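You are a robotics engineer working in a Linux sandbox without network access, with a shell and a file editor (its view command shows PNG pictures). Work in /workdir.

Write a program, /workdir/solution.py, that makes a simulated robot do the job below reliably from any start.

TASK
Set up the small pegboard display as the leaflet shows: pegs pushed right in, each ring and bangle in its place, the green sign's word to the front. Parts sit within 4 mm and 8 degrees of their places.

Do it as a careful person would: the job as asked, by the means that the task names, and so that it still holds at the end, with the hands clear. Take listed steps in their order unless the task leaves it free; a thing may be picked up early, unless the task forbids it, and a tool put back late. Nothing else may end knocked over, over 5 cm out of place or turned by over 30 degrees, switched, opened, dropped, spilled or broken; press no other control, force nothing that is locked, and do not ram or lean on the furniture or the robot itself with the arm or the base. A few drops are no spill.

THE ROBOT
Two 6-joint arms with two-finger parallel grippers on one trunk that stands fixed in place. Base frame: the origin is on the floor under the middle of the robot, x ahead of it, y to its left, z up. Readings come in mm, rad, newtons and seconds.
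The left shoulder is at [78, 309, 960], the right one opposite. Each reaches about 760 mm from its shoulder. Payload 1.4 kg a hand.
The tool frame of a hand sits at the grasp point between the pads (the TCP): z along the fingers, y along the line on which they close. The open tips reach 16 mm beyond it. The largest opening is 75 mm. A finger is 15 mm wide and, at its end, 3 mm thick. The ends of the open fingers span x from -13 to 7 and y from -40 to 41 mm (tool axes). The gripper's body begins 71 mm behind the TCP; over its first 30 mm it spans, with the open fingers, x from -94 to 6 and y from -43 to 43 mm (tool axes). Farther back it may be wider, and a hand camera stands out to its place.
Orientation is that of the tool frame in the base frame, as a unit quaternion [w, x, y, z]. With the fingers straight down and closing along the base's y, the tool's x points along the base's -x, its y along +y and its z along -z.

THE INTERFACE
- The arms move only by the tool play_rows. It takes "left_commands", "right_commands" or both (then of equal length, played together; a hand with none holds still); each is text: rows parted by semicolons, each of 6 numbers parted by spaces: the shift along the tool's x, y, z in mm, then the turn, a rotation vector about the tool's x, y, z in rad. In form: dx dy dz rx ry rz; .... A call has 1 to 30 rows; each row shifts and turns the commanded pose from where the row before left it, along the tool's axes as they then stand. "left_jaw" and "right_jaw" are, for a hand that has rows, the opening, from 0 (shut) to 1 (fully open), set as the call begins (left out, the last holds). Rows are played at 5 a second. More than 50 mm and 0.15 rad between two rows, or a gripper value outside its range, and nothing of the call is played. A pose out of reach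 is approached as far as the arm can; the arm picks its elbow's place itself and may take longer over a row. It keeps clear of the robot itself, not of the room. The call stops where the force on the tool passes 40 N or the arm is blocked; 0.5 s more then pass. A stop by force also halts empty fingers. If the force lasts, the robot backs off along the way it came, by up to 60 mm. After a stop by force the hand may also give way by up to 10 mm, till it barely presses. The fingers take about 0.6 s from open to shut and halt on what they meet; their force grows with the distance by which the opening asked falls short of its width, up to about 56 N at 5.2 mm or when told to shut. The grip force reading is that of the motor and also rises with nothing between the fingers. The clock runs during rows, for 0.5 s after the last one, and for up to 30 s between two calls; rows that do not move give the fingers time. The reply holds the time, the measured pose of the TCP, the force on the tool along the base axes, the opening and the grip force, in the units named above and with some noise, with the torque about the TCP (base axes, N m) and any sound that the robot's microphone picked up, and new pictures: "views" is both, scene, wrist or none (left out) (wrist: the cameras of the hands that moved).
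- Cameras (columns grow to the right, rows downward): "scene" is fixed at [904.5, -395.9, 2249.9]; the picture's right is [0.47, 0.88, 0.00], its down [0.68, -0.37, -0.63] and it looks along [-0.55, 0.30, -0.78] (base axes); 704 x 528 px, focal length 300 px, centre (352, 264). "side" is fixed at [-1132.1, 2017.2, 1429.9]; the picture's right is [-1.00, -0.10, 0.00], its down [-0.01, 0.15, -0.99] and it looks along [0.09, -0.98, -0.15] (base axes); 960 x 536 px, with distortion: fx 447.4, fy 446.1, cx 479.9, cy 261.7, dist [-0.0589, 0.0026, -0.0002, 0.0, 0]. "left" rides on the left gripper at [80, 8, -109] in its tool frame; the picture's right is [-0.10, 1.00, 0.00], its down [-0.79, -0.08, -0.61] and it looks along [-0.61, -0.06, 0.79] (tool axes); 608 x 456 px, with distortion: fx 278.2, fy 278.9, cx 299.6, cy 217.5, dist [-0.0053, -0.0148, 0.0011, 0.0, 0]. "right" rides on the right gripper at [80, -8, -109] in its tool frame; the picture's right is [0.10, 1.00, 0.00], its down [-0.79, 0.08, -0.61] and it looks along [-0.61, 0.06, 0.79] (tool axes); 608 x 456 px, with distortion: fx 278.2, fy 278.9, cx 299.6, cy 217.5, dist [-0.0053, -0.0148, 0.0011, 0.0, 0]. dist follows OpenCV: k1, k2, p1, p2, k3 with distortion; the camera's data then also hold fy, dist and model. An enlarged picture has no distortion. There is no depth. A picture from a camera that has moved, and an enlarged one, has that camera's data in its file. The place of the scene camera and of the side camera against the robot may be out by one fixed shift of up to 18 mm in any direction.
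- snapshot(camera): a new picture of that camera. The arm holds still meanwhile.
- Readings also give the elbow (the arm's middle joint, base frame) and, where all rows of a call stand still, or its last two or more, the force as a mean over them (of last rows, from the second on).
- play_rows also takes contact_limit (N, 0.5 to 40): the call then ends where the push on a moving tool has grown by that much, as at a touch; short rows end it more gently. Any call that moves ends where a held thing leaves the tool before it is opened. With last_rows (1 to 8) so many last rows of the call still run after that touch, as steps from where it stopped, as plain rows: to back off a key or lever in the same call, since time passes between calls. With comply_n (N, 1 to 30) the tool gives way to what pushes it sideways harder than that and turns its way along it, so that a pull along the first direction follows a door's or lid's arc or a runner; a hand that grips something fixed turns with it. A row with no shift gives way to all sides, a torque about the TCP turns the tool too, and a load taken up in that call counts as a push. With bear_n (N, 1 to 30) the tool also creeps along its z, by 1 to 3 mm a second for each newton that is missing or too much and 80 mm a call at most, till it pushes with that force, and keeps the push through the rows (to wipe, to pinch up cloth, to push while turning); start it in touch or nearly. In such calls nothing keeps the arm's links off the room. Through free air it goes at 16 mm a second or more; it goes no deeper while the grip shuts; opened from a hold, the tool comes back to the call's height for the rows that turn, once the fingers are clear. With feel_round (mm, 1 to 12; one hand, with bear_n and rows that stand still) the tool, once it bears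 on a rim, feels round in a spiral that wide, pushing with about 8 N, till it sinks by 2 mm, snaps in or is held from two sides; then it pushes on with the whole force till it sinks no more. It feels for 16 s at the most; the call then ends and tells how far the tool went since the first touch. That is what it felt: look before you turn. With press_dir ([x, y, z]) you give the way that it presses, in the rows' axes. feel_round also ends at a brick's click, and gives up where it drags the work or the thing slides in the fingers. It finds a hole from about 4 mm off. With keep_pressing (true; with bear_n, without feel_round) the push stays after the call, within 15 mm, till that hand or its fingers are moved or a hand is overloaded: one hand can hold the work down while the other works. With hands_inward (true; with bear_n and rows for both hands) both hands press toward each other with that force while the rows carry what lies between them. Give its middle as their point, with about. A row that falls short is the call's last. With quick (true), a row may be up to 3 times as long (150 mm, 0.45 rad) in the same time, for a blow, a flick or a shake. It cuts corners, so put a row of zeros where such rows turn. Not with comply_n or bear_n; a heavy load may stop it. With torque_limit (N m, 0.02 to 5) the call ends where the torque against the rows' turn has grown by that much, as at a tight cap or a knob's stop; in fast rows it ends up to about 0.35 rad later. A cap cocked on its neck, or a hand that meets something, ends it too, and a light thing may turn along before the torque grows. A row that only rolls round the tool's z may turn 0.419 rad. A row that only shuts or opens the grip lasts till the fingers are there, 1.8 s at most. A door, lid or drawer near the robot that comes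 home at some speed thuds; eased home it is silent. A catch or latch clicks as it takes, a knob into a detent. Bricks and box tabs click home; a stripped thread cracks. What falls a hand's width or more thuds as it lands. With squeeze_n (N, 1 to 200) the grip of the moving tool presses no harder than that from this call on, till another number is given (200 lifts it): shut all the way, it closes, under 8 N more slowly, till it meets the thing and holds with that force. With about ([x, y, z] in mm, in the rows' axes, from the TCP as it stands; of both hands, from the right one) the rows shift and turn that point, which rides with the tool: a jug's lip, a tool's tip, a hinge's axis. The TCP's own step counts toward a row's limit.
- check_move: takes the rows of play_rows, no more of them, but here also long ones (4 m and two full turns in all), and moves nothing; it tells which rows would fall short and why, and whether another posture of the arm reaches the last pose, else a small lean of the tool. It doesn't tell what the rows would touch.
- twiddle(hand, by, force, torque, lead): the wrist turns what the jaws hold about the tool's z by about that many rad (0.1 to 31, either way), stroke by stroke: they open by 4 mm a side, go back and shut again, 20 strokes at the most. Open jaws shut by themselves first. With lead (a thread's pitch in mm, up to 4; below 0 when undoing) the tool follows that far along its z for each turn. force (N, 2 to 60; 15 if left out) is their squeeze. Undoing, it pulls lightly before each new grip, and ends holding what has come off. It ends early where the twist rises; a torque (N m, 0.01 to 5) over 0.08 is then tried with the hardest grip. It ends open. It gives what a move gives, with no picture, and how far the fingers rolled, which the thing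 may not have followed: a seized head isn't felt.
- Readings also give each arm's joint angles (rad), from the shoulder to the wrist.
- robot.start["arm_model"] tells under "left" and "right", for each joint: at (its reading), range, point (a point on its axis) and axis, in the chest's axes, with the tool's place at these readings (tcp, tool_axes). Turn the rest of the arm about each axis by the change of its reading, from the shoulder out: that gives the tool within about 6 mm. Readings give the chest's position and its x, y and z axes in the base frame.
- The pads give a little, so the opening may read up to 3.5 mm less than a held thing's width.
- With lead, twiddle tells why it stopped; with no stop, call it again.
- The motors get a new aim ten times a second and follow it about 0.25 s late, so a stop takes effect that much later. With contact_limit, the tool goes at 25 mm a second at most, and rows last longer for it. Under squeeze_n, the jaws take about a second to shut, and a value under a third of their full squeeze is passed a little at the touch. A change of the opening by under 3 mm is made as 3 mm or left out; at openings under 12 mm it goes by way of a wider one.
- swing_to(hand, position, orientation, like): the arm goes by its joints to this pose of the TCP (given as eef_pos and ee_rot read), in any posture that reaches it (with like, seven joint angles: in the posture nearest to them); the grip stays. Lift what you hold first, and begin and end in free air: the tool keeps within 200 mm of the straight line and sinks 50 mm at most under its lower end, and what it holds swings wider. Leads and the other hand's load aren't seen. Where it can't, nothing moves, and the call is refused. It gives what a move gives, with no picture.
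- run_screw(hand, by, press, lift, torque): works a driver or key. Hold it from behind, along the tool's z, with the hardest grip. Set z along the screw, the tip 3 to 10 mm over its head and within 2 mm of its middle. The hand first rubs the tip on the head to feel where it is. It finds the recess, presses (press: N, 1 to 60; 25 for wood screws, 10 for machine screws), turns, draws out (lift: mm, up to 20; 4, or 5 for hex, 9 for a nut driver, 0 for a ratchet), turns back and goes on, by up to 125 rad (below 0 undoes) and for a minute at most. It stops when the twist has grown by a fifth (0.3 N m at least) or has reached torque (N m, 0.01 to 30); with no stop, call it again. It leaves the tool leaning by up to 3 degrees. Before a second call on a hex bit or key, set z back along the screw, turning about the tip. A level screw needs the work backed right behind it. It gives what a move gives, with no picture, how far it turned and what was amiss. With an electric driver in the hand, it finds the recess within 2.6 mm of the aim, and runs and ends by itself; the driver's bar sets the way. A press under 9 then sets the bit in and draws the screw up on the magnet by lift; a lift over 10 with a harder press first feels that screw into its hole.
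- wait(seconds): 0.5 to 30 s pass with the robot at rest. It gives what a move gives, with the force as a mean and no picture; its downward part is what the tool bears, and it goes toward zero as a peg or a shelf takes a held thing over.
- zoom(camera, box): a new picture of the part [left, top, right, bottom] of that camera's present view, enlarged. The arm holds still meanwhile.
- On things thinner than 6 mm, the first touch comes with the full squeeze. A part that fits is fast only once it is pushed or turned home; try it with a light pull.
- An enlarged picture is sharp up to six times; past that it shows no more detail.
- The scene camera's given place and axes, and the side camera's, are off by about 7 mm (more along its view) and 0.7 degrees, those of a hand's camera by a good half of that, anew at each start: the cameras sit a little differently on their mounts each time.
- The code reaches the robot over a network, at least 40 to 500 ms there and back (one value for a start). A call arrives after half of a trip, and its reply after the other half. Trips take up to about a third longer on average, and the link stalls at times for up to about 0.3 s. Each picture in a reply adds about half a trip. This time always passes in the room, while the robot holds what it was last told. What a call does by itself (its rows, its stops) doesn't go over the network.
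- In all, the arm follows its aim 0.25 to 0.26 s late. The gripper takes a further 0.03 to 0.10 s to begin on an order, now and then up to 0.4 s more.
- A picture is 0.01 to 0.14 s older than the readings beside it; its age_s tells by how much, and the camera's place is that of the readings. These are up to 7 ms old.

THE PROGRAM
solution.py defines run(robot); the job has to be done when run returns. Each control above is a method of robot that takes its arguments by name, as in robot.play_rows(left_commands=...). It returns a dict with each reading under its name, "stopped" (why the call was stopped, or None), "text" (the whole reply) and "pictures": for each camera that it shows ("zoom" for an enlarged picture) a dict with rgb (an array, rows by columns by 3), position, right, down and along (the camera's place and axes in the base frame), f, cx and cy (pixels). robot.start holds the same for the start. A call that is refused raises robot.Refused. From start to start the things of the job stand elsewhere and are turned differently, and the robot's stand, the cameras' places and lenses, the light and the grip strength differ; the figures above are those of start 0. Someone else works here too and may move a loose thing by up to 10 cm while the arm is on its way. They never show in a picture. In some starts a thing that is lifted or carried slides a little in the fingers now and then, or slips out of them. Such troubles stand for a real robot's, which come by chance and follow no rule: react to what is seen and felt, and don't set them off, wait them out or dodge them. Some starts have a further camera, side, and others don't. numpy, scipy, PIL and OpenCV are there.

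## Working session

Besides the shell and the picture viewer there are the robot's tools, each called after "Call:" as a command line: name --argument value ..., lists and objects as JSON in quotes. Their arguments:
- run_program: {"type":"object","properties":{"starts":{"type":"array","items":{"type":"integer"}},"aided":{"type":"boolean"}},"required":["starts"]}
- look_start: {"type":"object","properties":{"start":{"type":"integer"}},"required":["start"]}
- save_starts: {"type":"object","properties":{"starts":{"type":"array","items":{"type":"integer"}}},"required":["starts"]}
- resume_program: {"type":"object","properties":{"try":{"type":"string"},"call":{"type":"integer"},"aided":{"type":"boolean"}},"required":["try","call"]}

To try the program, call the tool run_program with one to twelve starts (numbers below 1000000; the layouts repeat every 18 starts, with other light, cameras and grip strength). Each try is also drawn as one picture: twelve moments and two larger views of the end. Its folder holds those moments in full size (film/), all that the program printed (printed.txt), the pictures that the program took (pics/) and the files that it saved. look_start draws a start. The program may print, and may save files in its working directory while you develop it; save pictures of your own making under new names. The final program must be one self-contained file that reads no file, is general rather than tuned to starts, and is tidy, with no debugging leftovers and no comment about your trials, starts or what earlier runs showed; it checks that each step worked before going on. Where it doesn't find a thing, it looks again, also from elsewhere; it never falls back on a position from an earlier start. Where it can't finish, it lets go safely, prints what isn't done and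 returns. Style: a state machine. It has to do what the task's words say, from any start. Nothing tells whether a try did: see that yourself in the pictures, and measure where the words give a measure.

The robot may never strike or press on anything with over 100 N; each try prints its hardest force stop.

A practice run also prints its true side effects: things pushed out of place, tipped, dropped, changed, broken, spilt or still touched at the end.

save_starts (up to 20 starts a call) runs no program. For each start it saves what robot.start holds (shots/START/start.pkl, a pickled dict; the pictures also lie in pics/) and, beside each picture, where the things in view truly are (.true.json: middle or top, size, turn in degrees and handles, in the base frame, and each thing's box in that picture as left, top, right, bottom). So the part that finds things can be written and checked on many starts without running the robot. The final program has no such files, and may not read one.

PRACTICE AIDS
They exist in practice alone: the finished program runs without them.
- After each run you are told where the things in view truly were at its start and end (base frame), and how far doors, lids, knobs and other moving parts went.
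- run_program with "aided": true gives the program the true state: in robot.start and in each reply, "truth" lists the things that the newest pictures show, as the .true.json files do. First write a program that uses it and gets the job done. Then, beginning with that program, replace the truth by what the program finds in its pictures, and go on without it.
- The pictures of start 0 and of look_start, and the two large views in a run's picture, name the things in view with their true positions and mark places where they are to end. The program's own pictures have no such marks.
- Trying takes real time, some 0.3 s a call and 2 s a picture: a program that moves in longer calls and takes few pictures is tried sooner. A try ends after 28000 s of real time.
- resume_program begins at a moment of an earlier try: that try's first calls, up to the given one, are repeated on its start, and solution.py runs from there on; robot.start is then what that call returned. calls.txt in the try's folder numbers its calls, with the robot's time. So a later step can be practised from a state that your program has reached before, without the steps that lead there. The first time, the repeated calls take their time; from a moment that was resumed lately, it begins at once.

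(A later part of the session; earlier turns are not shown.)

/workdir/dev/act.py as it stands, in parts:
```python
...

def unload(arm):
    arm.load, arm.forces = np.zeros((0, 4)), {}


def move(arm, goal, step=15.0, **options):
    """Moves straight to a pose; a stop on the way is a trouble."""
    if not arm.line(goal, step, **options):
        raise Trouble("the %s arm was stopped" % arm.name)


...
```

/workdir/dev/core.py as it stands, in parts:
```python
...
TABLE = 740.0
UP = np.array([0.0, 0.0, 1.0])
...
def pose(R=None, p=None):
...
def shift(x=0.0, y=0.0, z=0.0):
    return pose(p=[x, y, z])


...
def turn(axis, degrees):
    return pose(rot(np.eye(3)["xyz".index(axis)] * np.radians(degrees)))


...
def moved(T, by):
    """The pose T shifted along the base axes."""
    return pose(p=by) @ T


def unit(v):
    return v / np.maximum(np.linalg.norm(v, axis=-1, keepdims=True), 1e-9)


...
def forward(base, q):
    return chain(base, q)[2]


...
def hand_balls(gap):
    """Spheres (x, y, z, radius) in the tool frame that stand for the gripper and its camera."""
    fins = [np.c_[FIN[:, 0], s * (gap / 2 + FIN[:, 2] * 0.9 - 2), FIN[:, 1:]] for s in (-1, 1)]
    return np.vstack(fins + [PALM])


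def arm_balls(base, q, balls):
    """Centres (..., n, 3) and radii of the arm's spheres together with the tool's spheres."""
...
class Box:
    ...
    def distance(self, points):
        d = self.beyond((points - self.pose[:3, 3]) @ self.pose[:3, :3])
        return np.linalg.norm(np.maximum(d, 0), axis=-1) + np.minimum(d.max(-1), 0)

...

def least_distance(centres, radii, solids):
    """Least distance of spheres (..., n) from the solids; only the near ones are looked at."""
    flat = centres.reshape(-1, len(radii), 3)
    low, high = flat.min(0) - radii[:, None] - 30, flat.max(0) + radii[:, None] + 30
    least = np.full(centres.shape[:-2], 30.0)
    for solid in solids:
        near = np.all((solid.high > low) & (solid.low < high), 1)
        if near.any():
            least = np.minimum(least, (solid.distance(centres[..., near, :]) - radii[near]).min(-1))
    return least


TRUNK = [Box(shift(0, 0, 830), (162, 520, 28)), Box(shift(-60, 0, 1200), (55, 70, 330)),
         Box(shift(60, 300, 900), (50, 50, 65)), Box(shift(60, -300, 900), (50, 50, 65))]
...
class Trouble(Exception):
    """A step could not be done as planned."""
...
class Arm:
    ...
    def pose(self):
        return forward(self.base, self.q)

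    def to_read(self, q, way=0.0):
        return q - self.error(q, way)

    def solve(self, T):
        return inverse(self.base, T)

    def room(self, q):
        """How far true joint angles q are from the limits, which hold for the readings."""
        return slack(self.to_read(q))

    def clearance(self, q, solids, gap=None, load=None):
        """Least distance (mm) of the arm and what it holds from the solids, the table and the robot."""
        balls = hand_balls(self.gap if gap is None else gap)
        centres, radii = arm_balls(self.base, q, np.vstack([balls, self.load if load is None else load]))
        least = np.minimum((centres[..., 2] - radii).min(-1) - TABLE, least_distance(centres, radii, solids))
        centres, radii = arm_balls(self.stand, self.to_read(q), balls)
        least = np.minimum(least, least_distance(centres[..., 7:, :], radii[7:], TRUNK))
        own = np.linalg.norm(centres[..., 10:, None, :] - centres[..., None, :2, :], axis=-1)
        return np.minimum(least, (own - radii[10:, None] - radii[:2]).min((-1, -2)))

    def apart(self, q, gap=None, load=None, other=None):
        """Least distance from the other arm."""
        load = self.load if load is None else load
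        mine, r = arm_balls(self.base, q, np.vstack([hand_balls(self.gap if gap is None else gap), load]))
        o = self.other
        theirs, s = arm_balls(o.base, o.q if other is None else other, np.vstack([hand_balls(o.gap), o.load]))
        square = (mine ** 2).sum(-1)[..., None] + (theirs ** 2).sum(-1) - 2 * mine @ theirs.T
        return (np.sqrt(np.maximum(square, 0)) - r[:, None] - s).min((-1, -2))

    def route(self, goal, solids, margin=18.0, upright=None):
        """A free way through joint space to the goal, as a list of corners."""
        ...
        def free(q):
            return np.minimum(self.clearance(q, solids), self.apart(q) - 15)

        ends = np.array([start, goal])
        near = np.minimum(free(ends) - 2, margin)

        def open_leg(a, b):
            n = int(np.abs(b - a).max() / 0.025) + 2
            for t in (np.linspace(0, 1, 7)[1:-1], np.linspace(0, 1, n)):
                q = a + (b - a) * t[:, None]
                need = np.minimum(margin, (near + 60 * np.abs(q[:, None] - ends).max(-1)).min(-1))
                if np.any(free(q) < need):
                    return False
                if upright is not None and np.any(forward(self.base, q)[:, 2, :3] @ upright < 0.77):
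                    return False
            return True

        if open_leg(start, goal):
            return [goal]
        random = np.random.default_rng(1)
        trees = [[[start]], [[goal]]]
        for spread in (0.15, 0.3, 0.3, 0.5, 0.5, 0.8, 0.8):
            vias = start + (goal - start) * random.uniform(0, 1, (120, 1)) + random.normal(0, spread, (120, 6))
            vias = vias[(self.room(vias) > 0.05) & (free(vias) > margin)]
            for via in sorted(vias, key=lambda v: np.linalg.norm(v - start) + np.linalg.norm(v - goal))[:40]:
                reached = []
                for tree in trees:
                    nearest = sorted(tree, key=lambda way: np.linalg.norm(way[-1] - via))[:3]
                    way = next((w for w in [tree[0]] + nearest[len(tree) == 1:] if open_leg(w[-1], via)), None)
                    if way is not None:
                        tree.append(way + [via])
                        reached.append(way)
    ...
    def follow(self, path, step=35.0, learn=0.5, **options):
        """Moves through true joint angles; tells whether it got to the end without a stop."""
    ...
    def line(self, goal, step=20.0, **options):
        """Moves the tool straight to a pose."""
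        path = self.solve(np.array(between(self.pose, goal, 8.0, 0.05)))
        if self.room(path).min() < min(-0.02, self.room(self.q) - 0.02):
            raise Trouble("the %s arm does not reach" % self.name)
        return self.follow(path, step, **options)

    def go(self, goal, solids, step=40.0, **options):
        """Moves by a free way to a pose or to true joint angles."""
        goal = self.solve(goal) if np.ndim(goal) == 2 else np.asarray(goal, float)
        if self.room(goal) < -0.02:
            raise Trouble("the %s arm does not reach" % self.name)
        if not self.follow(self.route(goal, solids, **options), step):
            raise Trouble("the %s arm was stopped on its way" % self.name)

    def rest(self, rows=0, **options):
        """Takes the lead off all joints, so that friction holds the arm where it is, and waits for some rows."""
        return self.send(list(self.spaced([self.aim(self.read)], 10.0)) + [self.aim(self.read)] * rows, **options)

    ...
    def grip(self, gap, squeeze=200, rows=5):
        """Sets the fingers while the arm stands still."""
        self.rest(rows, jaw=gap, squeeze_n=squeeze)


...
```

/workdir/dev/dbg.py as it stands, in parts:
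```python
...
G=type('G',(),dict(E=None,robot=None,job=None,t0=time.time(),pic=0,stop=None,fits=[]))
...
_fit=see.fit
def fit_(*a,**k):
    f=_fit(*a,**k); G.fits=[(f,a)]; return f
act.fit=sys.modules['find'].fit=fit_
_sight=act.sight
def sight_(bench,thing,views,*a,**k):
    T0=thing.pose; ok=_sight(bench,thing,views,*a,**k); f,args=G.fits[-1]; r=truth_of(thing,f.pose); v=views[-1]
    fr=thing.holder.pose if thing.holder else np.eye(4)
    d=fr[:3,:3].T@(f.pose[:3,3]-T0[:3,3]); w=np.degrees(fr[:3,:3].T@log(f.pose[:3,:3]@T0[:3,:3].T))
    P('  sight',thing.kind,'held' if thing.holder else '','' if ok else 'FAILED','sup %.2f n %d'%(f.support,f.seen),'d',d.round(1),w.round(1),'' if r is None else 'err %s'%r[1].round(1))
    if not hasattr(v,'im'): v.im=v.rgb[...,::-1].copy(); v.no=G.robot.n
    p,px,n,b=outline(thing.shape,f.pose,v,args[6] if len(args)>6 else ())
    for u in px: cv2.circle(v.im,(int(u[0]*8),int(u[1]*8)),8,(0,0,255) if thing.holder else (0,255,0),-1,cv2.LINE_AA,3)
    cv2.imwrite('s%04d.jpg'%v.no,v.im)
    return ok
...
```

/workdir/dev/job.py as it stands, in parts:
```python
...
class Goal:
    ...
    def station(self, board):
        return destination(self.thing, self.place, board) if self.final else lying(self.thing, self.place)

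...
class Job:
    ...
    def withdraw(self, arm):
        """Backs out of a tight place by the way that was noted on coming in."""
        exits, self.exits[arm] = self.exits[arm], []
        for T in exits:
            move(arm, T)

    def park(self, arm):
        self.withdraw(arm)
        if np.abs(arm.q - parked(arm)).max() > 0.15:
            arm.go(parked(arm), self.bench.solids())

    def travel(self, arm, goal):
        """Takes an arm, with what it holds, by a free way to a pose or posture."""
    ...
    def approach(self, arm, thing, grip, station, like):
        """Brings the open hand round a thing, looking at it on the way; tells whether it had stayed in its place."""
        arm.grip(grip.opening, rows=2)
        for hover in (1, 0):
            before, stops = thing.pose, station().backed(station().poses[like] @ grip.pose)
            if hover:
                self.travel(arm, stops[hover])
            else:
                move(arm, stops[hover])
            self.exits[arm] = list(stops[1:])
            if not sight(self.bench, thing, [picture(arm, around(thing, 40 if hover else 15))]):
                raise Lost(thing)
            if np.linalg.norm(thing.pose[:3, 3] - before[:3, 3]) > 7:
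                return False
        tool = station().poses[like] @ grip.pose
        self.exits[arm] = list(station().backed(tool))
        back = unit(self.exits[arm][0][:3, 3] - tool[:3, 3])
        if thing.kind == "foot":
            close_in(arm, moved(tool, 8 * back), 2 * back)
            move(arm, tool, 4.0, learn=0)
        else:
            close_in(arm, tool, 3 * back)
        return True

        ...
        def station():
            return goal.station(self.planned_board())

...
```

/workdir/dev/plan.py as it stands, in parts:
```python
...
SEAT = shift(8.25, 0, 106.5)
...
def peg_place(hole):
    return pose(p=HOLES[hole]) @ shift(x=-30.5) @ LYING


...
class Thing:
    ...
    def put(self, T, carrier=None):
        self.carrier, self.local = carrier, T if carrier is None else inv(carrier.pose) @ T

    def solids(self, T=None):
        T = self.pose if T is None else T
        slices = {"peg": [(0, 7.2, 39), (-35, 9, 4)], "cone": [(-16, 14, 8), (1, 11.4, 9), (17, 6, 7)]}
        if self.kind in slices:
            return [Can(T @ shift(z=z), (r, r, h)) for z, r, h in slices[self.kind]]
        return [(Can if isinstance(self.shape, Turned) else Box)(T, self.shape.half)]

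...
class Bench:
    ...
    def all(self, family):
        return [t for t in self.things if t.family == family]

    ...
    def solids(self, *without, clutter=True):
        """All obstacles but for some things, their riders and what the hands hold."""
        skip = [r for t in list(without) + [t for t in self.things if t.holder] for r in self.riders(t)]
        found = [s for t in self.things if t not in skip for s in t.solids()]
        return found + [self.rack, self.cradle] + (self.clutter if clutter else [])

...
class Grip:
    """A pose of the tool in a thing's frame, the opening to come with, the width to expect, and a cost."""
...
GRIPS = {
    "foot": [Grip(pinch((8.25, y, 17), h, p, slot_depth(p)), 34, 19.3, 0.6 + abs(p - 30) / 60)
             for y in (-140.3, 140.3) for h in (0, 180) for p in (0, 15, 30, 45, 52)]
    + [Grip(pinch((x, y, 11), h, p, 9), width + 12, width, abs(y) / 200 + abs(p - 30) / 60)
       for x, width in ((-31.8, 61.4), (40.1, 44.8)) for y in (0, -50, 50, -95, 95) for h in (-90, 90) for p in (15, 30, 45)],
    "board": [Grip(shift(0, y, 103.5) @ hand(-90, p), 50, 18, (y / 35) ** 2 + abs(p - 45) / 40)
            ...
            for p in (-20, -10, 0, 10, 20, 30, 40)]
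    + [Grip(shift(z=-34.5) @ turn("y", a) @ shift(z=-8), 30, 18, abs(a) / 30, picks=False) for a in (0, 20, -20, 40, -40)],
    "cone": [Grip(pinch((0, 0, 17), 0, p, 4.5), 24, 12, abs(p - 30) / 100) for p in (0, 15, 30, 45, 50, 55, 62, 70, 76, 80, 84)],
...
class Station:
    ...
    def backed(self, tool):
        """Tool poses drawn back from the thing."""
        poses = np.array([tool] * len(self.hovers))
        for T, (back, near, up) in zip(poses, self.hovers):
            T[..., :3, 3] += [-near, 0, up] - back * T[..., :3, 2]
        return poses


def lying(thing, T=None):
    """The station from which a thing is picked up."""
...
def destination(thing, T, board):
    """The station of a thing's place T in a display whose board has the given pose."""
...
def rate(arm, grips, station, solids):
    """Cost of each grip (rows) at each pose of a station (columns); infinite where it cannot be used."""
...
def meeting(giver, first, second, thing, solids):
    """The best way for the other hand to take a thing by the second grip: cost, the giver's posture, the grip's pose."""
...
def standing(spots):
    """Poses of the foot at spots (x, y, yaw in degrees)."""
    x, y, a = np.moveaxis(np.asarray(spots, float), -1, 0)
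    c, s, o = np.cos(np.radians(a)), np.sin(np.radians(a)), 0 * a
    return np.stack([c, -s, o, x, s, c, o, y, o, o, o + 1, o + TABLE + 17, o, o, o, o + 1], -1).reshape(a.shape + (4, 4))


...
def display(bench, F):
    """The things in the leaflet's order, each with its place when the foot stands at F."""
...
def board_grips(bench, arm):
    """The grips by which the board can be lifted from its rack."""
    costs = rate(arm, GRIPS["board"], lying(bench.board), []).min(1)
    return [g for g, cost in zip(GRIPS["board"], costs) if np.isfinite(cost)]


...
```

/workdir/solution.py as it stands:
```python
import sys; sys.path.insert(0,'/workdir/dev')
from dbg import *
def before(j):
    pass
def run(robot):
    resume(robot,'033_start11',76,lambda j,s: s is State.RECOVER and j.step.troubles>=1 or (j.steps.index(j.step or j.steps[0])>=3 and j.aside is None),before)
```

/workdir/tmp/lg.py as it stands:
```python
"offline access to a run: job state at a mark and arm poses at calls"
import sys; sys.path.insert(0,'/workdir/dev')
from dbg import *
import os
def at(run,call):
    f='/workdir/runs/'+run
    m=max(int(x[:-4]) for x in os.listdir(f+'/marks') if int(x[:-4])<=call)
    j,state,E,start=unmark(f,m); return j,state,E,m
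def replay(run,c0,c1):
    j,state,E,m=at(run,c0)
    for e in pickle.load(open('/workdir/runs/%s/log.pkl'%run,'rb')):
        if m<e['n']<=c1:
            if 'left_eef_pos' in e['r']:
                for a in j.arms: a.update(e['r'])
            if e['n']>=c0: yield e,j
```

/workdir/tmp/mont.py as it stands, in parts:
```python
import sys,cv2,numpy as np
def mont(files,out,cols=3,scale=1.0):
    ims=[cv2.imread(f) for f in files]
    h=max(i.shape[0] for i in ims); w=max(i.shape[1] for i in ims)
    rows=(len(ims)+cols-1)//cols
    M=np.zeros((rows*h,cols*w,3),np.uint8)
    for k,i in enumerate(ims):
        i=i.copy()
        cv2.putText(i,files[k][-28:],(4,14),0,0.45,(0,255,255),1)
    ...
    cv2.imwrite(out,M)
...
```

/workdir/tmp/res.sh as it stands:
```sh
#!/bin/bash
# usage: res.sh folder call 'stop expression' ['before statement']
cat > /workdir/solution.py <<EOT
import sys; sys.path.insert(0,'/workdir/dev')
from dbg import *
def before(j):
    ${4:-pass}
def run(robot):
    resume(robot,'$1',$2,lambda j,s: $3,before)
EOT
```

View /workdir/tmp/m.png

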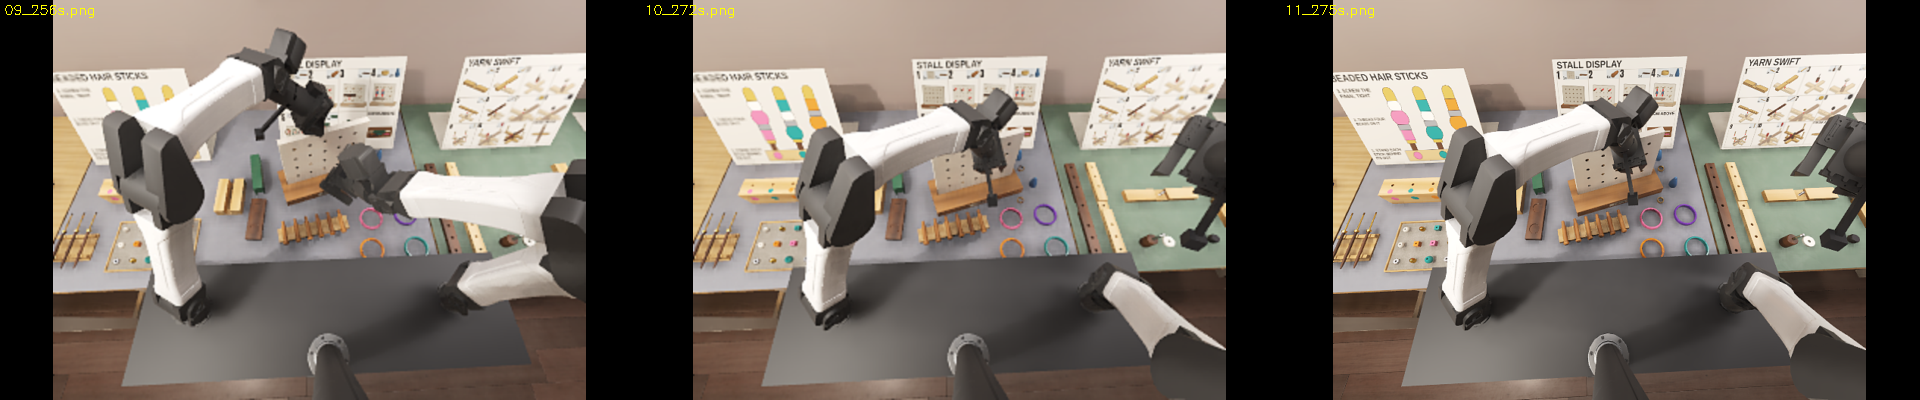

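```bash
cd /workdir/dev; python - <<'E'
import re
s=open('core.py').read()
old=s[s.index('def least_distance('):s.index('TRUNK = [')]
new='''def distances(centres, radii, solids):
    """Least distance of spheres (..., n) from each of the solids (..., k); far ones count as 30 mm away."""
    flat = centres.reshape(-1, len(radii), 3)
    low, high = flat.min(0) - radii[:, None] - 30, flat.max(0) + radii[:, None] + 30
    found = np.full(centres.shape[:-2] + (len(solids),), 30.0)
    for k, solid in enumerate(solids):
        near = np.all((solid.high > low) & (solid.low < high), 1)
        if near.any():
            found[..., k] = (solid.distance(centres[..., near, :]) - radii[near]).min(-1)
    return found


def least_distance(centres, radii, solids):
    return distances(centres, radii, solids).min(-1, initial=30.0)


'''
s=s.replace(old,new)
old=s[s.index('    def clearance(self, q'):s.index('    def apart(self')]
new='''    def clearances(self, q, solids, gap=None, load=None):
        """Distances (mm) of the arm and what it holds from the table, the trunk, its own shoulder and each solid."""
        balls = hand_balls(self.gap if gap is None else gap)
        centres, radii = arm_balls(self.base, q, np.vstack([balls, self.load if load is None else load]))
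        table, others = (centres[..., 2] - radii).min(-1) - TABLE, distances(centres, radii, solids)
        centres, radii = arm_balls(self.stand, self.to_read(q), balls)
        own = np.linalg.norm(centres[..., 10:, None, :] - centres[..., None, :2, :], axis=-1) - radii[10:, None] - radii[:2]
        robot = [table, least_distance(centres[..., 7:, :], radii[7:], TRUNK), own.min((-1, -2))]
        return np.concatenate([np.stack(robot, -1), others], -1)

    def clearance(self, q, solids, gap=None, load=None):
        return self.clearances(q, solids, gap, load).min(-1)

'''
s=s.replace(old,new)
s=s.replace('''            return np.minimum(self.clearance(q, solids), self.apart(q) - 15)

        ends = np.array([start, goal])
        near = np.minimum(free(ends) - 2, margin)
''','''            return np.c_[self.clearances(q, solids), self.apart(q) - 15]

        ends = np.array([start, goal])
        near = free(ends) - 2
''')
s=s.replace('''need = np.minimum(margin, (near + 60 * np.abs(q[:, None] - ends).max(-1)).min(-1))''',
'''need = np.minimum(margin, (near + 60 * np.abs(q[:, None] - ends).max(-1, keepdims=True)).min(1))''')
s=s.replace("vias = vias[(self.room(vias) > 0.05) & (free(vias) > margin)]","vias = vias[(self.room(vias) > 0.05) & (free(vias).min(1) > margin)]")
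s=s.replace('''        if not self.follow(self.route(goal, solids, **options), step):
            raise Trouble("the %s arm was stopped on its way" % self.name)
''','''        self.escape(solids)
        if not self.follow(self.route(goal, solids, **options), step) or self.short_of(forward(self.base, goal)):
            raise Trouble("the %s arm was held up on its way" % self.name)

    def short_of(self, goal):
        return np.linalg.norm(self.pose[:3, 3] - goal[:3, 3]) > 28

    def escape(self, solids):
        """Steps straight away from what the arm is touching or nearly touching."""
        for _ in range(4):
            T = self.pose
            ways = unit(np.array([UP, -T[:3, 2], UP - T[:3, 2], (-1, 0, 0), (-1, 0, 1), (0, 1, 1), (0, -1, 1), (1, 0, 1)]))
            q = self.solve(np.array([[moved(T, d * way) for d in (0, 5, 10, 16)] for way in ways]))
            free = np.minimum(self.clearance(q, solids), 12) - 100 * (self.room(q) < min(0, self.room(self.q)) - 0.01)
            k = int(free.sum(1).argmax())
            if free[k, 0] > 3 or free[k, -1] < free[k, 0] + 2 or not self.line(moved(T, 16 * ways[k]), 8.0):
                return
''')
open('core.py','w').write(s)
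s=open('act.py').read()
s=s.replace('''    if not arm.line(goal, step, **options):
        raise Trouble("the %s arm was stopped" % arm.name)
''','''    if not arm.line(goal, step, **options) or arm.short_of(goal):
        raise Trouble("the %s arm was held up" % arm.name)
''')
open('act.py','w').write(s)
s=open('job.py').read()
s=s.replace('''        unload(arm)
        arm.grip(thing.grip.opening)
        thing.put(station().poses[self.like] if goal.final else thing.pose, goal.host)
        self.exits[arm] = list(station().backed(arm.pose))
''','''        unload(arm)
        arm.rest()
        thing.put(station().poses[self.like] if goal.final else thing.pose, goal.host)
        self.exits[arm] = list(station().backed(arm.pose))
        arm.grip(thing.grip.opening)
''')
s=s.replace('''        arm.grip(grip.opening, rows=2)
        for hover in (1, 0):
''','''        self.withdraw(arm)
        arm.escape(self.bench.solids())
        arm.grip(grip.opening, rows=2)
        for hover in (1, 0):
''')
open('job.py','w').write(s)
s=open('dbg.py').read()
s=s.replace('''    T0=thing.pose; ok=_sight(bench,thing,views,*a,**k); f,args=G.fits[-1];''','''    T0=thing.pose; G.fits=[]; ok=_sight(bench,thing,views,*a,**k); f,args=min(G.fits,key=lambda x:np.abs(x[0].pose-thing.pose).sum());''')
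s=s.replace("f=_fit(*a,**k); G.fits=[(f,a)]; return f","f=_fit(*a,**k); G.fits=G.fits[-8:]+[(f,a)]; return f")
open('dbg.py','w').write(s)
E
cd ..; ls runs/036_start11/marks; bash tmp/res.sh 036_start11 111 "j.step.thing.kind=='peg' and s.name=='PLACE' or s.name=='RECOVER'"
```

```text
109.pkl
111.pkl
138.pkl
144.pkl
145.pkl
76.pkl
94.pkl
```

Call:
resume_program --try "036_start11" --call 111 --aided true

```text
start 11: the program ran to its end; ended at 310 s after 58 calls; force stops 0; side effects: show peg is still touched; picture: runs/037_start11/film.png
truly, at the start (base frame, mm): display foot middle [450.0, 3.0, 757.0], turned -82.0 degrees; small pegboard middle [411.0, 299.0, 865.0], turned -1.0 degrees; display peg middle [274.0, 115.0, 759.0], turned -80.0 degrees; display peg middle [281.0, 77.0, 759.0], turned -80.0 degrees; display peg middle [287.0, 42.0, 759.0], turned -80.0 degrees; display peg middle [293.0, 6.0, 759.0], turned -80.0 degrees; display peg middle [299.0, -29.0, 759.0], turned -80.0 degrees; display peg middle [305.0, -65.0, 759.0], turned -80.0 degrees; ring shelf middle [329.0, 209.0, 748.0], turned 176.0 degrees; ring cone middle [557.0, -225.0, 764.0], turned -105.0 degrees; wide band ring middle [506.0, -228.0, 744.0], turned -66.0 degrees; ring cone middle [440.0, -259.0, 764.0], turned -94.0 degrees; wide band ring middle [421.0, -189.0, 744.0], turned -80.0 degrees; resin bangle middle [321.0, -277.0, 748.0], turned -101.0 degrees; resin bangle middle [210.0, -152.0, 748.0], turned -103.0 degrees; resin bangle middle [209.0, -289.0, 748.0], turned -86.0 degrees
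truly, at the end (base frame, mm): display foot middle [478.0, -17.0, 757.0], turned -75.0 degrees; small pegboard middle [486.0, -16.0, 864.0], turned -75.0 degrees; display peg middle [274.0, 115.0, 759.0], turned -80.0 degrees; display peg middle [280.0, 77.0, 759.0], turned -80.0 degrees; display peg middle [287.0, 42.0, 759.0], turned -80.0 degrees; display peg middle [293.0, 6.0, 759.0], turned -80.0 degrees; display peg middle [367.0, 109.0, 871.0], turned -41.0 degrees; display peg middle [305.0, -65.0, 759.0], turned -80.0 degrees; ring shelf middle [329.0, 209.0, 748.0], turned 176.0 degrees; ring cone middle [557.0, -225.0, 764.0], turned -105.0 degrees; ring cone middle [440.0, -259.0, 764.0], turned -94.0 degrees; wide band ring middle [421.0, -189.0, 744.0], turned -80.0 degrees; resin bangle middle [321.0, -277.0, 748.0], turned -101.0 degrees; resin bangle middle [210.0, -152.0, 748.0], turned -103.0 degrees; resin bangle middle [209.0, -289.0, 748.0], turned -86.0 degrees; resin bangle middle [313.0, -164.0, 748.0], turned -87.0 degrees
```

```bash
cd /workdir; cat runs/037_start11/log.txt; ls runs/037_start11/*.jpg
```

```text
[111] PLACE board 39s
[115]   sight foot   sup 0.97 n 153 d [ 0.4  5.6 -0. ] [ 0.2 -0.2  0.4] err [ 0.4  3.  -1.8]
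[115]   sight board held  sup 0.93 n 297 d [ 0.7  0.4 -2.3] [-0.4  0.2 -0.2] err [ 0.3  1.6 -0.3]
[118]   sight foot   sup 0.80 n 213 d [ 0.1 -0.7  0. ] [0.1 0.  0.2] err [ 0.5  2.3 -1.8]
[118]   sight board held  sup 0.95 n 362 d [-0.2 -0.9  0.4] [ 0.2 -0.  -0.1] err [ 0.2  1.6 -0.4]
[121]   settle 1.35 in 2
[139]   sight foot   sup 0.97 n 157 d [-8.   5.6  0.1] [0.2 0.  1. ] err [ 1.3  1.7 -1.7]
[139]   sight board   sup 0.97 n 371 d [-0.4 -0.4  0.7] [-0.3  0.3 -0.3] err [ 0.8  1.7 -1.4]
[139]   misfit 1.1 mm 0.3 deg
[139] CHOOSE board 108s
[139] PICK peg 108s
[144]   sight peg   sup 0.97 n 155 d [ 1.1  0.7 -0.6] [-0.   0.2 -0.5] err [ 1.4  0.4 -0.6]
[147]   sight peg   sup 0.94 n 151 d [-0.2  0.6 -0.4] [-0.   0.2  0.2] err [ 1.2  1.  -1.1]
[149]   settle 0.99 in 1
[150]   grip left 8.6
[152]   by left 2
[152] CARRY peg 127s
[154]   sight peg held  sup 0.86 n 97 d [ 0.5  1.  -0.2] [-0.1  2.7  0.6] err [ 0.9 -0.  -0.7]
[154] HAND_OVER peg 130s
[157]   sight peg held  sup 0.83 n 109 d [ 0.7 -0.1 -0.3] [0.1 2.3 0.1] err [ 0.3  0.2 -1.1]
[163]   settle 0.71 in 3
[164]   grip right 16.4
[167] CARRY peg 156s
[169]   sight peg held  sup 0.52 n 21 d [-1.6  0.6 -1.7] [-0.1  1.   0. ] err [ 1.2 -1.2  1.1]
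runs/037_start11/s0115.jpg
runs/037_start11/s0118.jpg
runs/037_start11/s0139.jpg
runs/037_start11/s0144.jpg
runs/037_start11/s0147.jpg
runs/037_start11/s0154.jpg
runs/037_start11/s0157.jpg
runs/037_start11/s0169.jpg
```

```bash
cd /workdir/runs/037_start11; python ../../tmp/mont.py /workdir/tmp/m.png 3 0.8 s0147.jpg s0154.jpg s0157.jpg s0169.jpg film/10* film/11*
```

```text
(no output)
```

View /workdir/tmp/m.png

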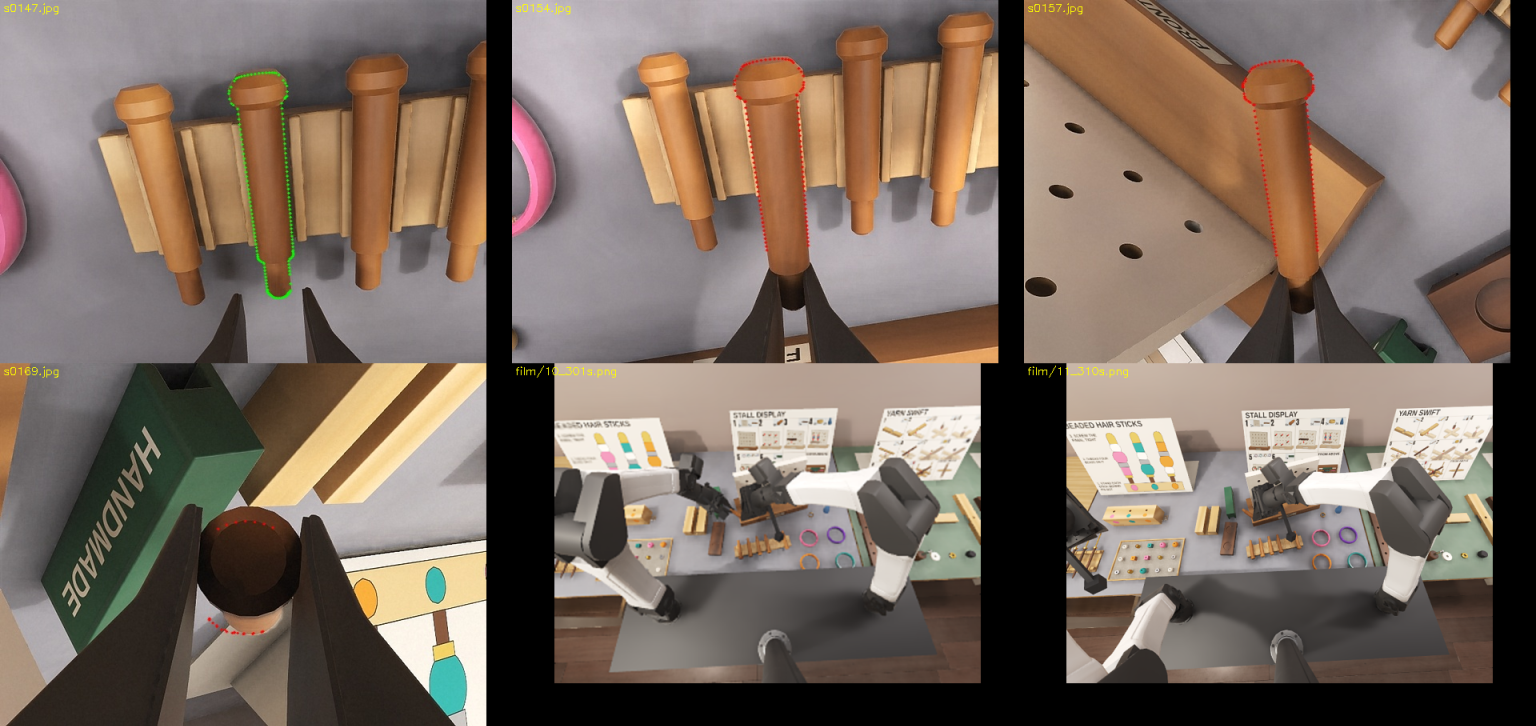

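```bash
cd /workdir; sed -i 's/for a in (0, 20, -20, 40, -40)\]/for a in (0, -20, -40)]/; s/30, 18, abs(a) \/ 30, picks=False/30, 18, abs(a + 15) \/ 40, picks=False/' dev/plan.py; grep -n "a + 15" dev/plan.py; bash tmp/res.sh 037_start11 152 "s.name=='CHOOSE' and sum(x.done for x in j.steps)>=3 or s.name=='RECOVER'"
```

```text
171:    + [Grip(shift(z=-34.5) @ turn("y", a) @ shift(z=-8), 30, 18, abs(a + 15) / 40, picks=False) for a in (0, -20, -40)],
```

Call:
resume_program --try "037_start11" --call 152 --aided true

```text
start 11: the program ran to its end; ended at 308 s after 19 calls; force stops 0; side effects: none; picture: runs/038_start11/film.png
truly, at the start (base frame, mm): display foot middle [450.0, 3.0, 757.0], turned -82.0 degrees; small pegboard middle [411.0, 299.0, 865.0], turned -1.0 degrees; display peg middle [274.0, 115.0, 759.0], turned -80.0 degrees; display peg middle [281.0, 77.0, 759.0], turned -80.0 degrees; display peg middle [287.0, 42.0, 759.0], turned -80.0 degrees; display peg middle [293.0, 6.0, 759.0], turned -80.0 degrees; display peg middle [299.0, -29.0, 759.0], turned -80.0 degrees; display peg middle [305.0, -65.0, 759.0], turned -80.0 degrees; ring shelf middle [329.0, 209.0, 748.0], turned 176.0 degrees; ring cone middle [557.0, -225.0, 764.0], turned -105.0 degrees; wide band ring middle [506.0, -228.0, 744.0], turned -66.0 degrees; ring cone middle [440.0, -259.0, 764.0], turned -94.0 degrees; wide band ring middle [421.0, -189.0, 744.0], turned -80.0 degrees; resin bangle middle [321.0, -277.0, 748.0], turned -101.0 degrees; resin bangle middle [210.0, -152.0, 748.0], turned -103.0 degrees; resin bangle middle [209.0, -289.0, 748.0], turned -86.0 degrees
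truly, at the end (base frame, mm): display foot middle [478.0, -17.0, 757.0], turned -75.0 degrees; small pegboard middle [486.0, -16.0, 864.0], turned -75.0 degrees; display peg middle [274.0, 115.0, 759.0], turned -80.0 degrees; display peg middle [280.0, 77.0, 759.0], turned -80.0 degrees; display peg middle [287.0, 42.0, 759.0], turned -80.0 degrees; display peg middle [293.0, 6.0, 759.0], turned -80.0 degrees; display peg middle [235.0, 159.0, 748.0], turned -88.0 degrees; display peg middle [305.0, -65.0, 759.0], turned -80.0 degrees; ring shelf middle [329.0, 209.0, 748.0], turned 176.0 degrees; ring cone middle [557.0, -225.0, 764.0], turned -105.0 degrees; wide band ring middle [506.0, -228.0, 744.0], turned -66.0 degrees; ring cone middle [440.0, -259.0, 764.0], turned -94.0 degrees; wide band ring middle [421.0, -189.0, 744.0], turned -80.0 degrees; resin bangle middle [321.0, -277.0, 748.0], turned -101.0 degrees; resin bangle middle [210.0, -152.0, 748.0], turned -103.0 degrees; resin bangle middle [209.0, -289.0, 748.0], turned -86.0 degrees
pick: no hand can take the peg
```

```bash
cd /workdir; cat runs/038_start11/log.txt
```

```text
[152] CARRY peg 88s
[154]   sight peg held  sup 0.85 n 94 d [ 0.1  1.  -0.2] [-0.2  0.8  0.5] err [ 1.2 -0.1 -0.6]
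[154] PLACE peg 95s
[157]   sight peg held  sup 0.88 n 93 d [-0.4 -0.1  0.2] [-0.  -1.1 -0.1] err [ 2.8  1.5 -0.6]
[160]   sight peg held  sup 0.87 n 94 d [ 0.  -0.   0.4] [ 0.   0.1 -0. ] err [ 2.1  1.3 -0.6]
[164]   settle 0.61 in 3
[171]   sight peg   sup 0.95 n 154 d [ 0.4  0.1 -2.9] [-0.   0.8  0.4] err [ 3.   0.5 -2.3]
[171] CHOOSE peg 120s
[171] PICK peg 120s
[171]   TROUBLE no hand can take the peg ['pick']
```

```bash
cd /workdir/tmp; export OMP_NUM_THREADS=1 OPENBLAS_NUM_THREADS=1; cat > t1.py <<'E'
from lg import *
j,state,E,m=at('037_start11',152)
b=j.bench; th=j.step.thing
sec=[Grip(shift(z=-34.5) @ turn("y", a) @ shift(z=-8), 30, 18,0) for a in (20,10,0,-10,-20,-40)]
S=b.solids(th)
for arm in j.arms:
    print(arm.name,'gives')
    for g in GRIPS['peg'][:7]:
        print(np.array([meeting(arm,g,s,th,S)[0] for s in sec]))
for arm in j.arms:
    print(arm.name,'places')
    for h in PEG_HOLES:
        c=rate(arm,sec,destination(th,b.board.pose@peg_place(h),b.board.pose),S)
        print(h,c.min(1),c.argmin(1)*15)
for arm in j.arms:
    for p in b.all('peg'):
        if p is not th: print(arm.name,p.pose[:3,3],rate(arm,GRIPS['peg'][:7],lying(p),b.solids(p)).ravel())
E
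time python t1.py
```

```text
left gives
[0.58 0.58 0.58 0.59 0.64 0.7 ]
[0.58 0.58 0.58 0.58 0.58 0.61]
[0.48 0.57 0.57 0.58 0.58 0.58]
[0.47 0.49 0.54 0.57 0.58 0.58]
[0.46 0.52 0.56 0.57 0.64 0.56]
[0.64 0.74 1.03 1.63 2.54 0.68]
[0.73 1.23  inf  inf  inf 2.13]
right gives
[0.55 0.55 0.55 0.55 0.68 0.55]
[0.58 0.56 0.55 0.55 0.54 0.54]
[0.54 0.55 0.55 0.55 0.55 0.55]
[0.55 0.58 0.56 0.56 0.56 0.56]
[0.53 0.57 0.58 0.65 0.64 0.57]
[0.66 0.74 0.95 1.46 2.4  0.66]
[0.86 1.38  inf  inf  inf 2.15]
left places
(3, 0) [1.89  inf  inf  inf  inf 1.42] [ 60   0   0   0   0 150]
(3, 2) [1.15  inf  inf  inf  inf 1.02] [300   0   0   0   0 165]
(2, 4) [0.59 0.8   inf 0.98 0.7  0.64] [315 300   0 105 120 105]
(0, 0) [0.53 0.66 1.57 0.85 0.7  0.72] [330 315 300 105 105 120]
(0, 2) [0.56 0.73 3.15 0.87 0.67 0.63] [315 300 285  75 105 105]
(0, 4) [0.59 0.79  inf 0.92 0.67 0.62] [315 300   0  75  90 105]
right places
(3, 0) [inf inf inf inf inf inf] [0 0 0 0 0 0]
(3, 2) [1.06  inf  inf  inf  inf  inf] [300   0   0   0   0   0]
(2, 4) [0.48  inf  inf  inf  inf  inf] [345   0   0   0   0   0]
(0, 0) [0.38 0.38 0.54 1.09 0.99 0.78] [  0   0   0 255 255 255]
(0, 2) [0.33 0.38 0.82  inf 2.43 0.91] [345 345   0   0 240 255]
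(0, 4) [0.39 0.49 1.28  inf  inf 1.28] [345 345   0   0   0 255]
left [282.05   1.9  758.99] [ inf  inf 0.86 1.18 1.68  inf  inf]
left [271.76  73.36 759.02] [ inf  inf 0.89 1.14  inf  inf  inf]
left [276.9   37.74 758.93] [ inf  inf 0.83 1.16  inf  inf  inf]
left [292.37 -69.44 759.09] [ inf 2.13 0.94 1.23 1.58 2.79  inf]
left [266.34 111.1  758.91] [ inf  inf 1.25 1.11  inf  inf  inf]
right [282.05   1.9  758.99] [ inf  inf 1.12 1.13  inf  inf  inf]
right [271.76  73.36 759.02] [ inf 3.27 0.86 1.21  inf  inf  inf]
right [276.9   37.74 758.93] [ inf  inf 1.17 1.14  inf  inf  inf]
right [292.37 -69.44 759.09] [ inf  inf 0.99 1.1  1.65  inf  inf]
right [266.34 111.1  758.91] [ inf  inf 0.94 1.76  inf  inf  inf]
real	1m29.236s
user	1m16.648s
sys	0m11.968s
```

```bash
cd /workdir; sed -i 's/abs(a + 15) \/ 40, picks=False) for a in (0, -20, -40)\]/abs(a + 22) \/ 50, picks=False) for a in (0, -15, -30, -42, -54)]/' dev/plan.py; cd tmp; export OMP_NUM_THREADS=1 OPENBLAS_NUM_THREADS=1; cat > t1.py <<'E'
from lg import *
j,state,E,m=at('036_start11',76)
b=j.bench; arms=j.arms
y=float(sys.argv[1])
print('board peg30 32 24 00 02 04 shelf cone cone or te pi pu sign')
for x in (470,500,530,560,590):
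  for yaw in (0,12,24):
    F=standing(np.array([x,y,yaw])); solids=b.foot.solids(F); out=[]
    for thing,T in display(b,F):
        grips = board_grips(b, arms[0]) if thing is b.board else [g for g in GRIPS[thing.family] if g.places]
        st=destination(thing,T,F@SEAT); c=[rate(a,grips,st,solids).min() for a in (arms[:1] if thing.kind in('board','sign') else arms)]
        out.append('%4.1f%s'%(min(c),'lr'[int(np.argmin(c))])); solids+=thing.solids(T)
    print(x,y,'%2d'%yaw,' '.join(out))
E
python t1.py -40 > o1.txt & python t1.py 80 > o2.txt; wait; cat o1.txt o2.txt
```

```text
board peg30 32 24 00 02 04 shelf cone cone or te pi pu sign
470 -40.0  0  0.7l  1.8r  1.6l  0.9l  0.9r  0.8l  0.8l  infl  1.3r  1.2l  0.9r  0.9l  0.9l  1.6l  1.0l
470 -40.0 12  0.5l  1.4l  1.1l  0.8l  0.8l  0.8l  0.8l  2.1l  1.3r  1.2l  1.1r  1.3l  1.3l  1.7l  0.8l
470 -40.0 24  0.4l  0.9l  0.8l  0.8l  0.8l  0.8l  0.8l  infl  1.3l  1.3l  1.1r  1.5r  1.2r  1.7l  0.7l
500 -40.0  0  1.0l  1.6r  1.4l  0.9l  0.9r  0.8l  0.8l  infl  1.2r  1.2l  0.8r  0.8l  0.9l  1.5l  infl
500 -40.0 12  0.6l  1.4l  1.0l  0.8l  0.8l  0.8l  0.8l  1.4l  1.3r  1.2l  1.1r  1.1l  1.2l  1.6l  0.9l
500 -40.0 24  0.5l  0.9l  0.9l  0.8l  0.8l  0.8l  0.8l  1.4l  1.3l  1.3l  1.1r  1.4r  1.2r  1.7l  0.8l
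530 -40.0  0  1.7l  1.4r  1.2l  0.8l  0.9r  0.8l  0.7l  2.9l  1.2r  1.2l  0.8r  0.8l  0.8l  1.4l  infl
530 -40.0 12  0.8l  1.4l  1.1l  0.8l  0.8l  0.8l  0.8l  1.3l  1.2r  1.1l  0.9l  0.9l  1.0l  1.6l  1.5l
530 -40.0 24  0.7l  1.0l  0.9l  0.8l  0.8l  0.8l  0.8l  1.3l  1.3l  1.2l  1.1r  1.4r  1.2r  1.7l  0.9l
560 -40.0  0  5.0l  1.5r  1.2l  0.8l  0.8r  0.8l  0.7l  1.7l  1.2r  1.2l  0.8r  0.8l  0.8l  1.4l  infl
560 -40.0 12  1.4l  1.3l  1.1l  0.7l  0.8l  0.8l  0.7l  1.2l  1.2r  1.1l  0.9l  0.9l  0.9l  1.5l  infl
560 -40.0 24  0.8l  1.0l  0.9l  0.8l  0.8l  0.8l  0.8l  1.2l  1.2l  1.2l  1.1r  1.4l  1.1r  1.7l  1.4l
590 -40.0  0  infl  1.4r  1.3l  0.8l  0.8r  0.8l  0.7l  1.4l  1.2r  1.1l  0.8r  0.7l  0.8l  1.5l  infl
590 -40.0 12  2.8l  1.2l  1.0l  0.7l  0.8l  0.7l  0.7l  1.1l  1.2r  1.1l  0.8l  0.8l  0.9l  1.5l  infl
590 -40.0 24  1.3l  1.0l  0.9l  0.8l  0.8l  0.8l  0.8l  1.1l  1.2l  1.2l  1.1r  1.2l  1.1r  1.6l  infl
board peg30 32 24 00 02 04 shelf cone cone or te pi pu sign
470 80.0  0  0.7l  1.6r  1.7r  1.2l  0.8r  0.9r  0.9l  infl  1.1r  1.2r  1.0r  1.0r  0.9l  1.6l  1.1l
470 80.0 12  0.5l  2.0r  1.5l  0.9l  0.9r  0.9r  0.8l  infl  1.2r  1.2r  0.8r  1.0r  1.2l  1.8r  0.8l
470 80.0 24  0.5l  1.2l  1.0l  0.8l  0.9r  0.8l  0.8l  infl  1.2r  1.2r  0.9r  1.4r  1.2r  1.7l  0.6l
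500 80.0  0  0.9l  1.4r  1.5r  1.0l  0.7r  0.9r  0.9l  1.2r  1.1r  1.2r  0.9r  0.9r  0.8l  1.5l  2.0l
500 80.0 12  0.6l  1.7r  1.6l  0.9l  0.8r  0.9r  0.8l  infl  1.2r  1.2r  0.8r  0.9l  1.0l  1.6l  0.9l
500 80.0 24  0.5l  1.4l  1.1l  0.8l  0.9r  0.8l  0.8l  infl  1.2r  1.2r  0.8r  1.2r  1.2r  1.7l  0.7l
530 80.0  0  1.7l  1.0r  1.3r  1.1l  0.7r  0.9r  0.8l  1.1r  1.1r  1.2r  0.8r  0.9r  0.8l  1.4l  infl
530 80.0 12  0.6l  1.5r  1.7l  0.9l  0.8r  0.9r  0.8l  1.4r  1.2r  1.2r  0.8r  0.9l  0.9l  1.5l  1.0l
530 80.0 24  0.5l  1.3l  1.0l  0.8l  0.9r  0.8l  0.8l  2.5r  1.2r  1.2r  0.8r  1.1r  1.2r  1.7l  0.7l
560 80.0  0  infl  1.0r  1.3r  1.1l  0.7r  0.8r  0.8l  1.1r  1.1r  1.2r  0.8r  0.8r  0.8l  1.3l  infl
560 80.0 12  0.9l  1.2r  1.5l  0.9l  0.8r  0.9l  0.8l  1.3r  1.1r  1.2r  0.7r  0.8l  0.9l  1.5l  infl
560 80.0 24  0.6l  1.4l  1.0l  0.8l  0.8r  0.8l  0.8l  1.6l  1.2r  1.2r  0.8r  1.0r  1.1l  1.6l  0.9l
590 80.0  0  infl  0.9r  1.2r  1.1l  0.7r  0.8r  0.8l  1.1r  1.1r  1.2r  0.8r  0.8r  0.8l  1.3l  infl
590 80.0 12  1.7l  1.1r  1.3l  0.8l  0.8r  0.8r  0.8l  1.2r  1.1r  1.2r  0.7r  0.8l  0.8l  1.4l  infl
590 80.0 24  0.8l  1.3r  1.1l  0.8l  0.8r  0.8l  0.8l  1.3l  1.1r  1.1r  0.8r  0.9r  1.0l  1.6l  1.5l
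```

Call:
resume_program --try "037_start11" --call 152 --aided true

```text
start 11: the program ran to its end; ended at 304 s after 19 calls; force stops 0; side effects: none; picture: runs/039_start11/film.png
truly, at the start (base frame, mm): display foot middle [450.0, 3.0, 757.0], turned -82.0 degrees; small pegboard middle [411.0, 299.0, 865.0], turned -1.0 degrees; display peg middle [274.0, 115.0, 759.0], turned -80.0 degrees; display peg middle [281.0, 77.0, 759.0], turned -80.0 degrees; display peg middle [287.0, 42.0, 759.0], turned -80.0 degrees; display peg middle [293.0, 6.0, 759.0], turned -80.0 degrees; display peg middle [299.0, -29.0, 759.0], turned -80.0 degrees; display peg middle [305.0, -65.0, 759.0], turned -80.0 degrees; ring shelf middle [329.0, 209.0, 748.0], turned 176.0 degrees; ring cone middle [557.0, -225.0, 764.0], turned -105.0 degrees; wide band ring middle [506.0, -228.0, 744.0], turned -66.0 degrees; ring cone middle [440.0, -259.0, 764.0], turned -94.0 degrees; wide band ring middle [421.0, -189.0, 744.0], turned -80.0 degrees; resin bangle middle [321.0, -277.0, 748.0], turned -101.0 degrees; resin bangle middle [210.0, -152.0, 748.0], turned -103.0 degrees; resin bangle middle [209.0, -289.0, 748.0], turned -86.0 degrees
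truly, at the end (base frame, mm): display foot middle [478.0, -17.0, 757.0], turned -75.0 degrees; small pegboard middle [486.0, -16.0, 864.0], turned -75.0 degrees; display peg middle [274.0, 115.0, 759.0], turned -80.0 degrees; display peg middle [280.0, 77.0, 759.0], turned -80.0 degrees; display peg middle [287.0, 42.0, 759.0], turned -80.0 degrees; display peg middle [293.0, 6.0, 759.0], turned -80.0 degrees; display peg middle [233.0, 160.0, 748.0], turned -89.0 degrees; display peg middle [305.0, -65.0, 759.0], turned -80.0 degrees; ring shelf middle [329.0, 209.0, 748.0], turned 176.0 degrees; ring cone middle [557.0, -225.0, 764.0], turned -105.0 degrees; wide band ring middle [506.0, -228.0, 744.0], turned -66.0 degrees; ring cone middle [440.0, -259.0, 764.0], turned -94.0 degrees; wide band ring middle [421.0, -189.0, 744.0], turned -80.0 degrees; resin bangle middle [321.0, -277.0, 748.0], turned -101.0 degrees; resin bangle middle [210.0, -152.0, 748.0], turned -103.0 degrees; resin bangle middle [209.0, -289.0, 748.0], turned -86.0 degrees
pick: no hand can take the peg
```

```bash
cd /workdir; cat runs/039_start11/log.txt
```

```text
[152] CARRY peg 1s
[154]   sight peg held  sup 0.88 n 93 d [-0.2  1.   0. ] [-0.2  0.   0.5] err [ 1.   0.3 -1.6]
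[154] PLACE peg 5s
[157]   sight peg held  sup 0.87 n 93 d [-0.1 -0.  -0.1] [-0.  -0.6 -0.1] err [ 2.9  0.9 -0.7]
[160]   sight peg held  sup 0.87 n 93 d [-0.1 -0.   0.5] [ 0. -0. -0.] err [ 2.8  0.6 -0.6]
[164]   settle 0.69 in 3
[171]   sight peg   sup 0.94 n 154 d [ 1.  -0.3 -1.9] [-0.   0.5  0.1] err [ 2.7  0.3 -2. ]
[171] CHOOSE peg 25s
[171] PICK peg 25s
[171]   TROUBLE no hand can take the peg ['pick']
```

```bash
cd /workdir; sed -i 's/table, others = (centres\[..., 2\] - radii).min(-1) - TABLE, /table, others = (centres[..., 2] - radii).min(-1) - TABLE + 3, /' dev/core.py; grep -n "TABLE + 3" dev/core.py; bash tmp/res.sh 037_start11 139 "s.name=='CHOOSE' and sum(x.done for x in j.steps)>=3 or s.name=='RECOVER'"
```

```text
337:        table, others = (centres[..., 2] - radii).min(-1) - TABLE + 3, distances(centres, radii, solids)
```

Call:
resume_program --try "037_start11" --call 139 --aided true

```text
start 11: the program ran to its end; ended at 491 s after 151 calls; force stops 0; side effects: show peg is still touched; picture: runs/040_start11/film.png
truly, at the start (base frame, mm): display foot middle [450.0, 3.0, 757.0], turned -82.0 degrees; small pegboard middle [411.0, 299.0, 865.0], turned -1.0 degrees; display peg middle [274.0, 115.0, 759.0], turned -80.0 degrees; display peg middle [281.0, 77.0, 759.0], turned -80.0 degrees; display peg middle [287.0, 42.0, 759.0], turned -80.0 degrees; display peg middle [293.0, 6.0, 759.0], turned -80.0 degrees; display peg middle [299.0, -29.0, 759.0], turned -80.0 degrees; display peg middle [305.0, -65.0, 759.0], turned -80.0 degrees; ring shelf middle [329.0, 209.0, 748.0], turned 176.0 degrees; ring cone middle [557.0, -225.0, 764.0], turned -105.0 degrees; wide band ring middle [506.0, -228.0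, 744.0], turned -66.0 degrees; ring cone middle [440.0, -259.0, 764.0], turned -94.0 degrees; wide band ring middle [421.0, -189.0, 744.0], turned -80.0 degrees; resin bangle middle [321.0, -277.0, 748.0], turned -101.0 degrees; resin bangle middle [210.0, -152.0, 748.0], turned -103.0 degrees; resin bangle middle [209.0, -289.0, 748.0], turned -86.0 degrees
truly, at the end (base frame, mm): display foot middle [486.0, -18.0, 757.0], turned -75.0 degrees; small pegboard middle [494.0, -16.0, 864.0], turned -75.0 degrees; display peg middle [274.0, 115.0, 759.0], turned -80.0 degrees; display peg middle [280.0, 77.0, 759.0], turned -80.0 degrees; display peg middle [287.0, 41.0, 759.0], turned -80.0 degrees; display peg middle [439.0, -30.0, 812.0], turned -80.0 degrees; display peg middle [441.0, 63.0, 810.0], turned 113.0 degrees; display peg middle [305.0, -65.0, 759.0], turned -80.0 degrees; ring shelf middle [329.0, 209.0, 748.0], turned 176.0 degrees; ring cone middle [557.0, -225.0, 764.0], turned -105.0 degrees; wide band ring middle [506.0, -228.0, 744.0], turned -66.0 degrees; ring cone middle [440.0, -259.0, 764.0], turned -94.0 degrees; wide band ring middle [421.0, -189.0, 744.0], turned -80.0 degrees; resin bangle middle [321.0, -277.0, 748.0], turned -101.0 degrees; resin bangle middle [210.0, -152.0, 748.0], turned -103.0 degrees; resin bangle middle [209.0, -289.0, 748.0], turned -86.0 degrees
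place: a peg does not find its hole
```

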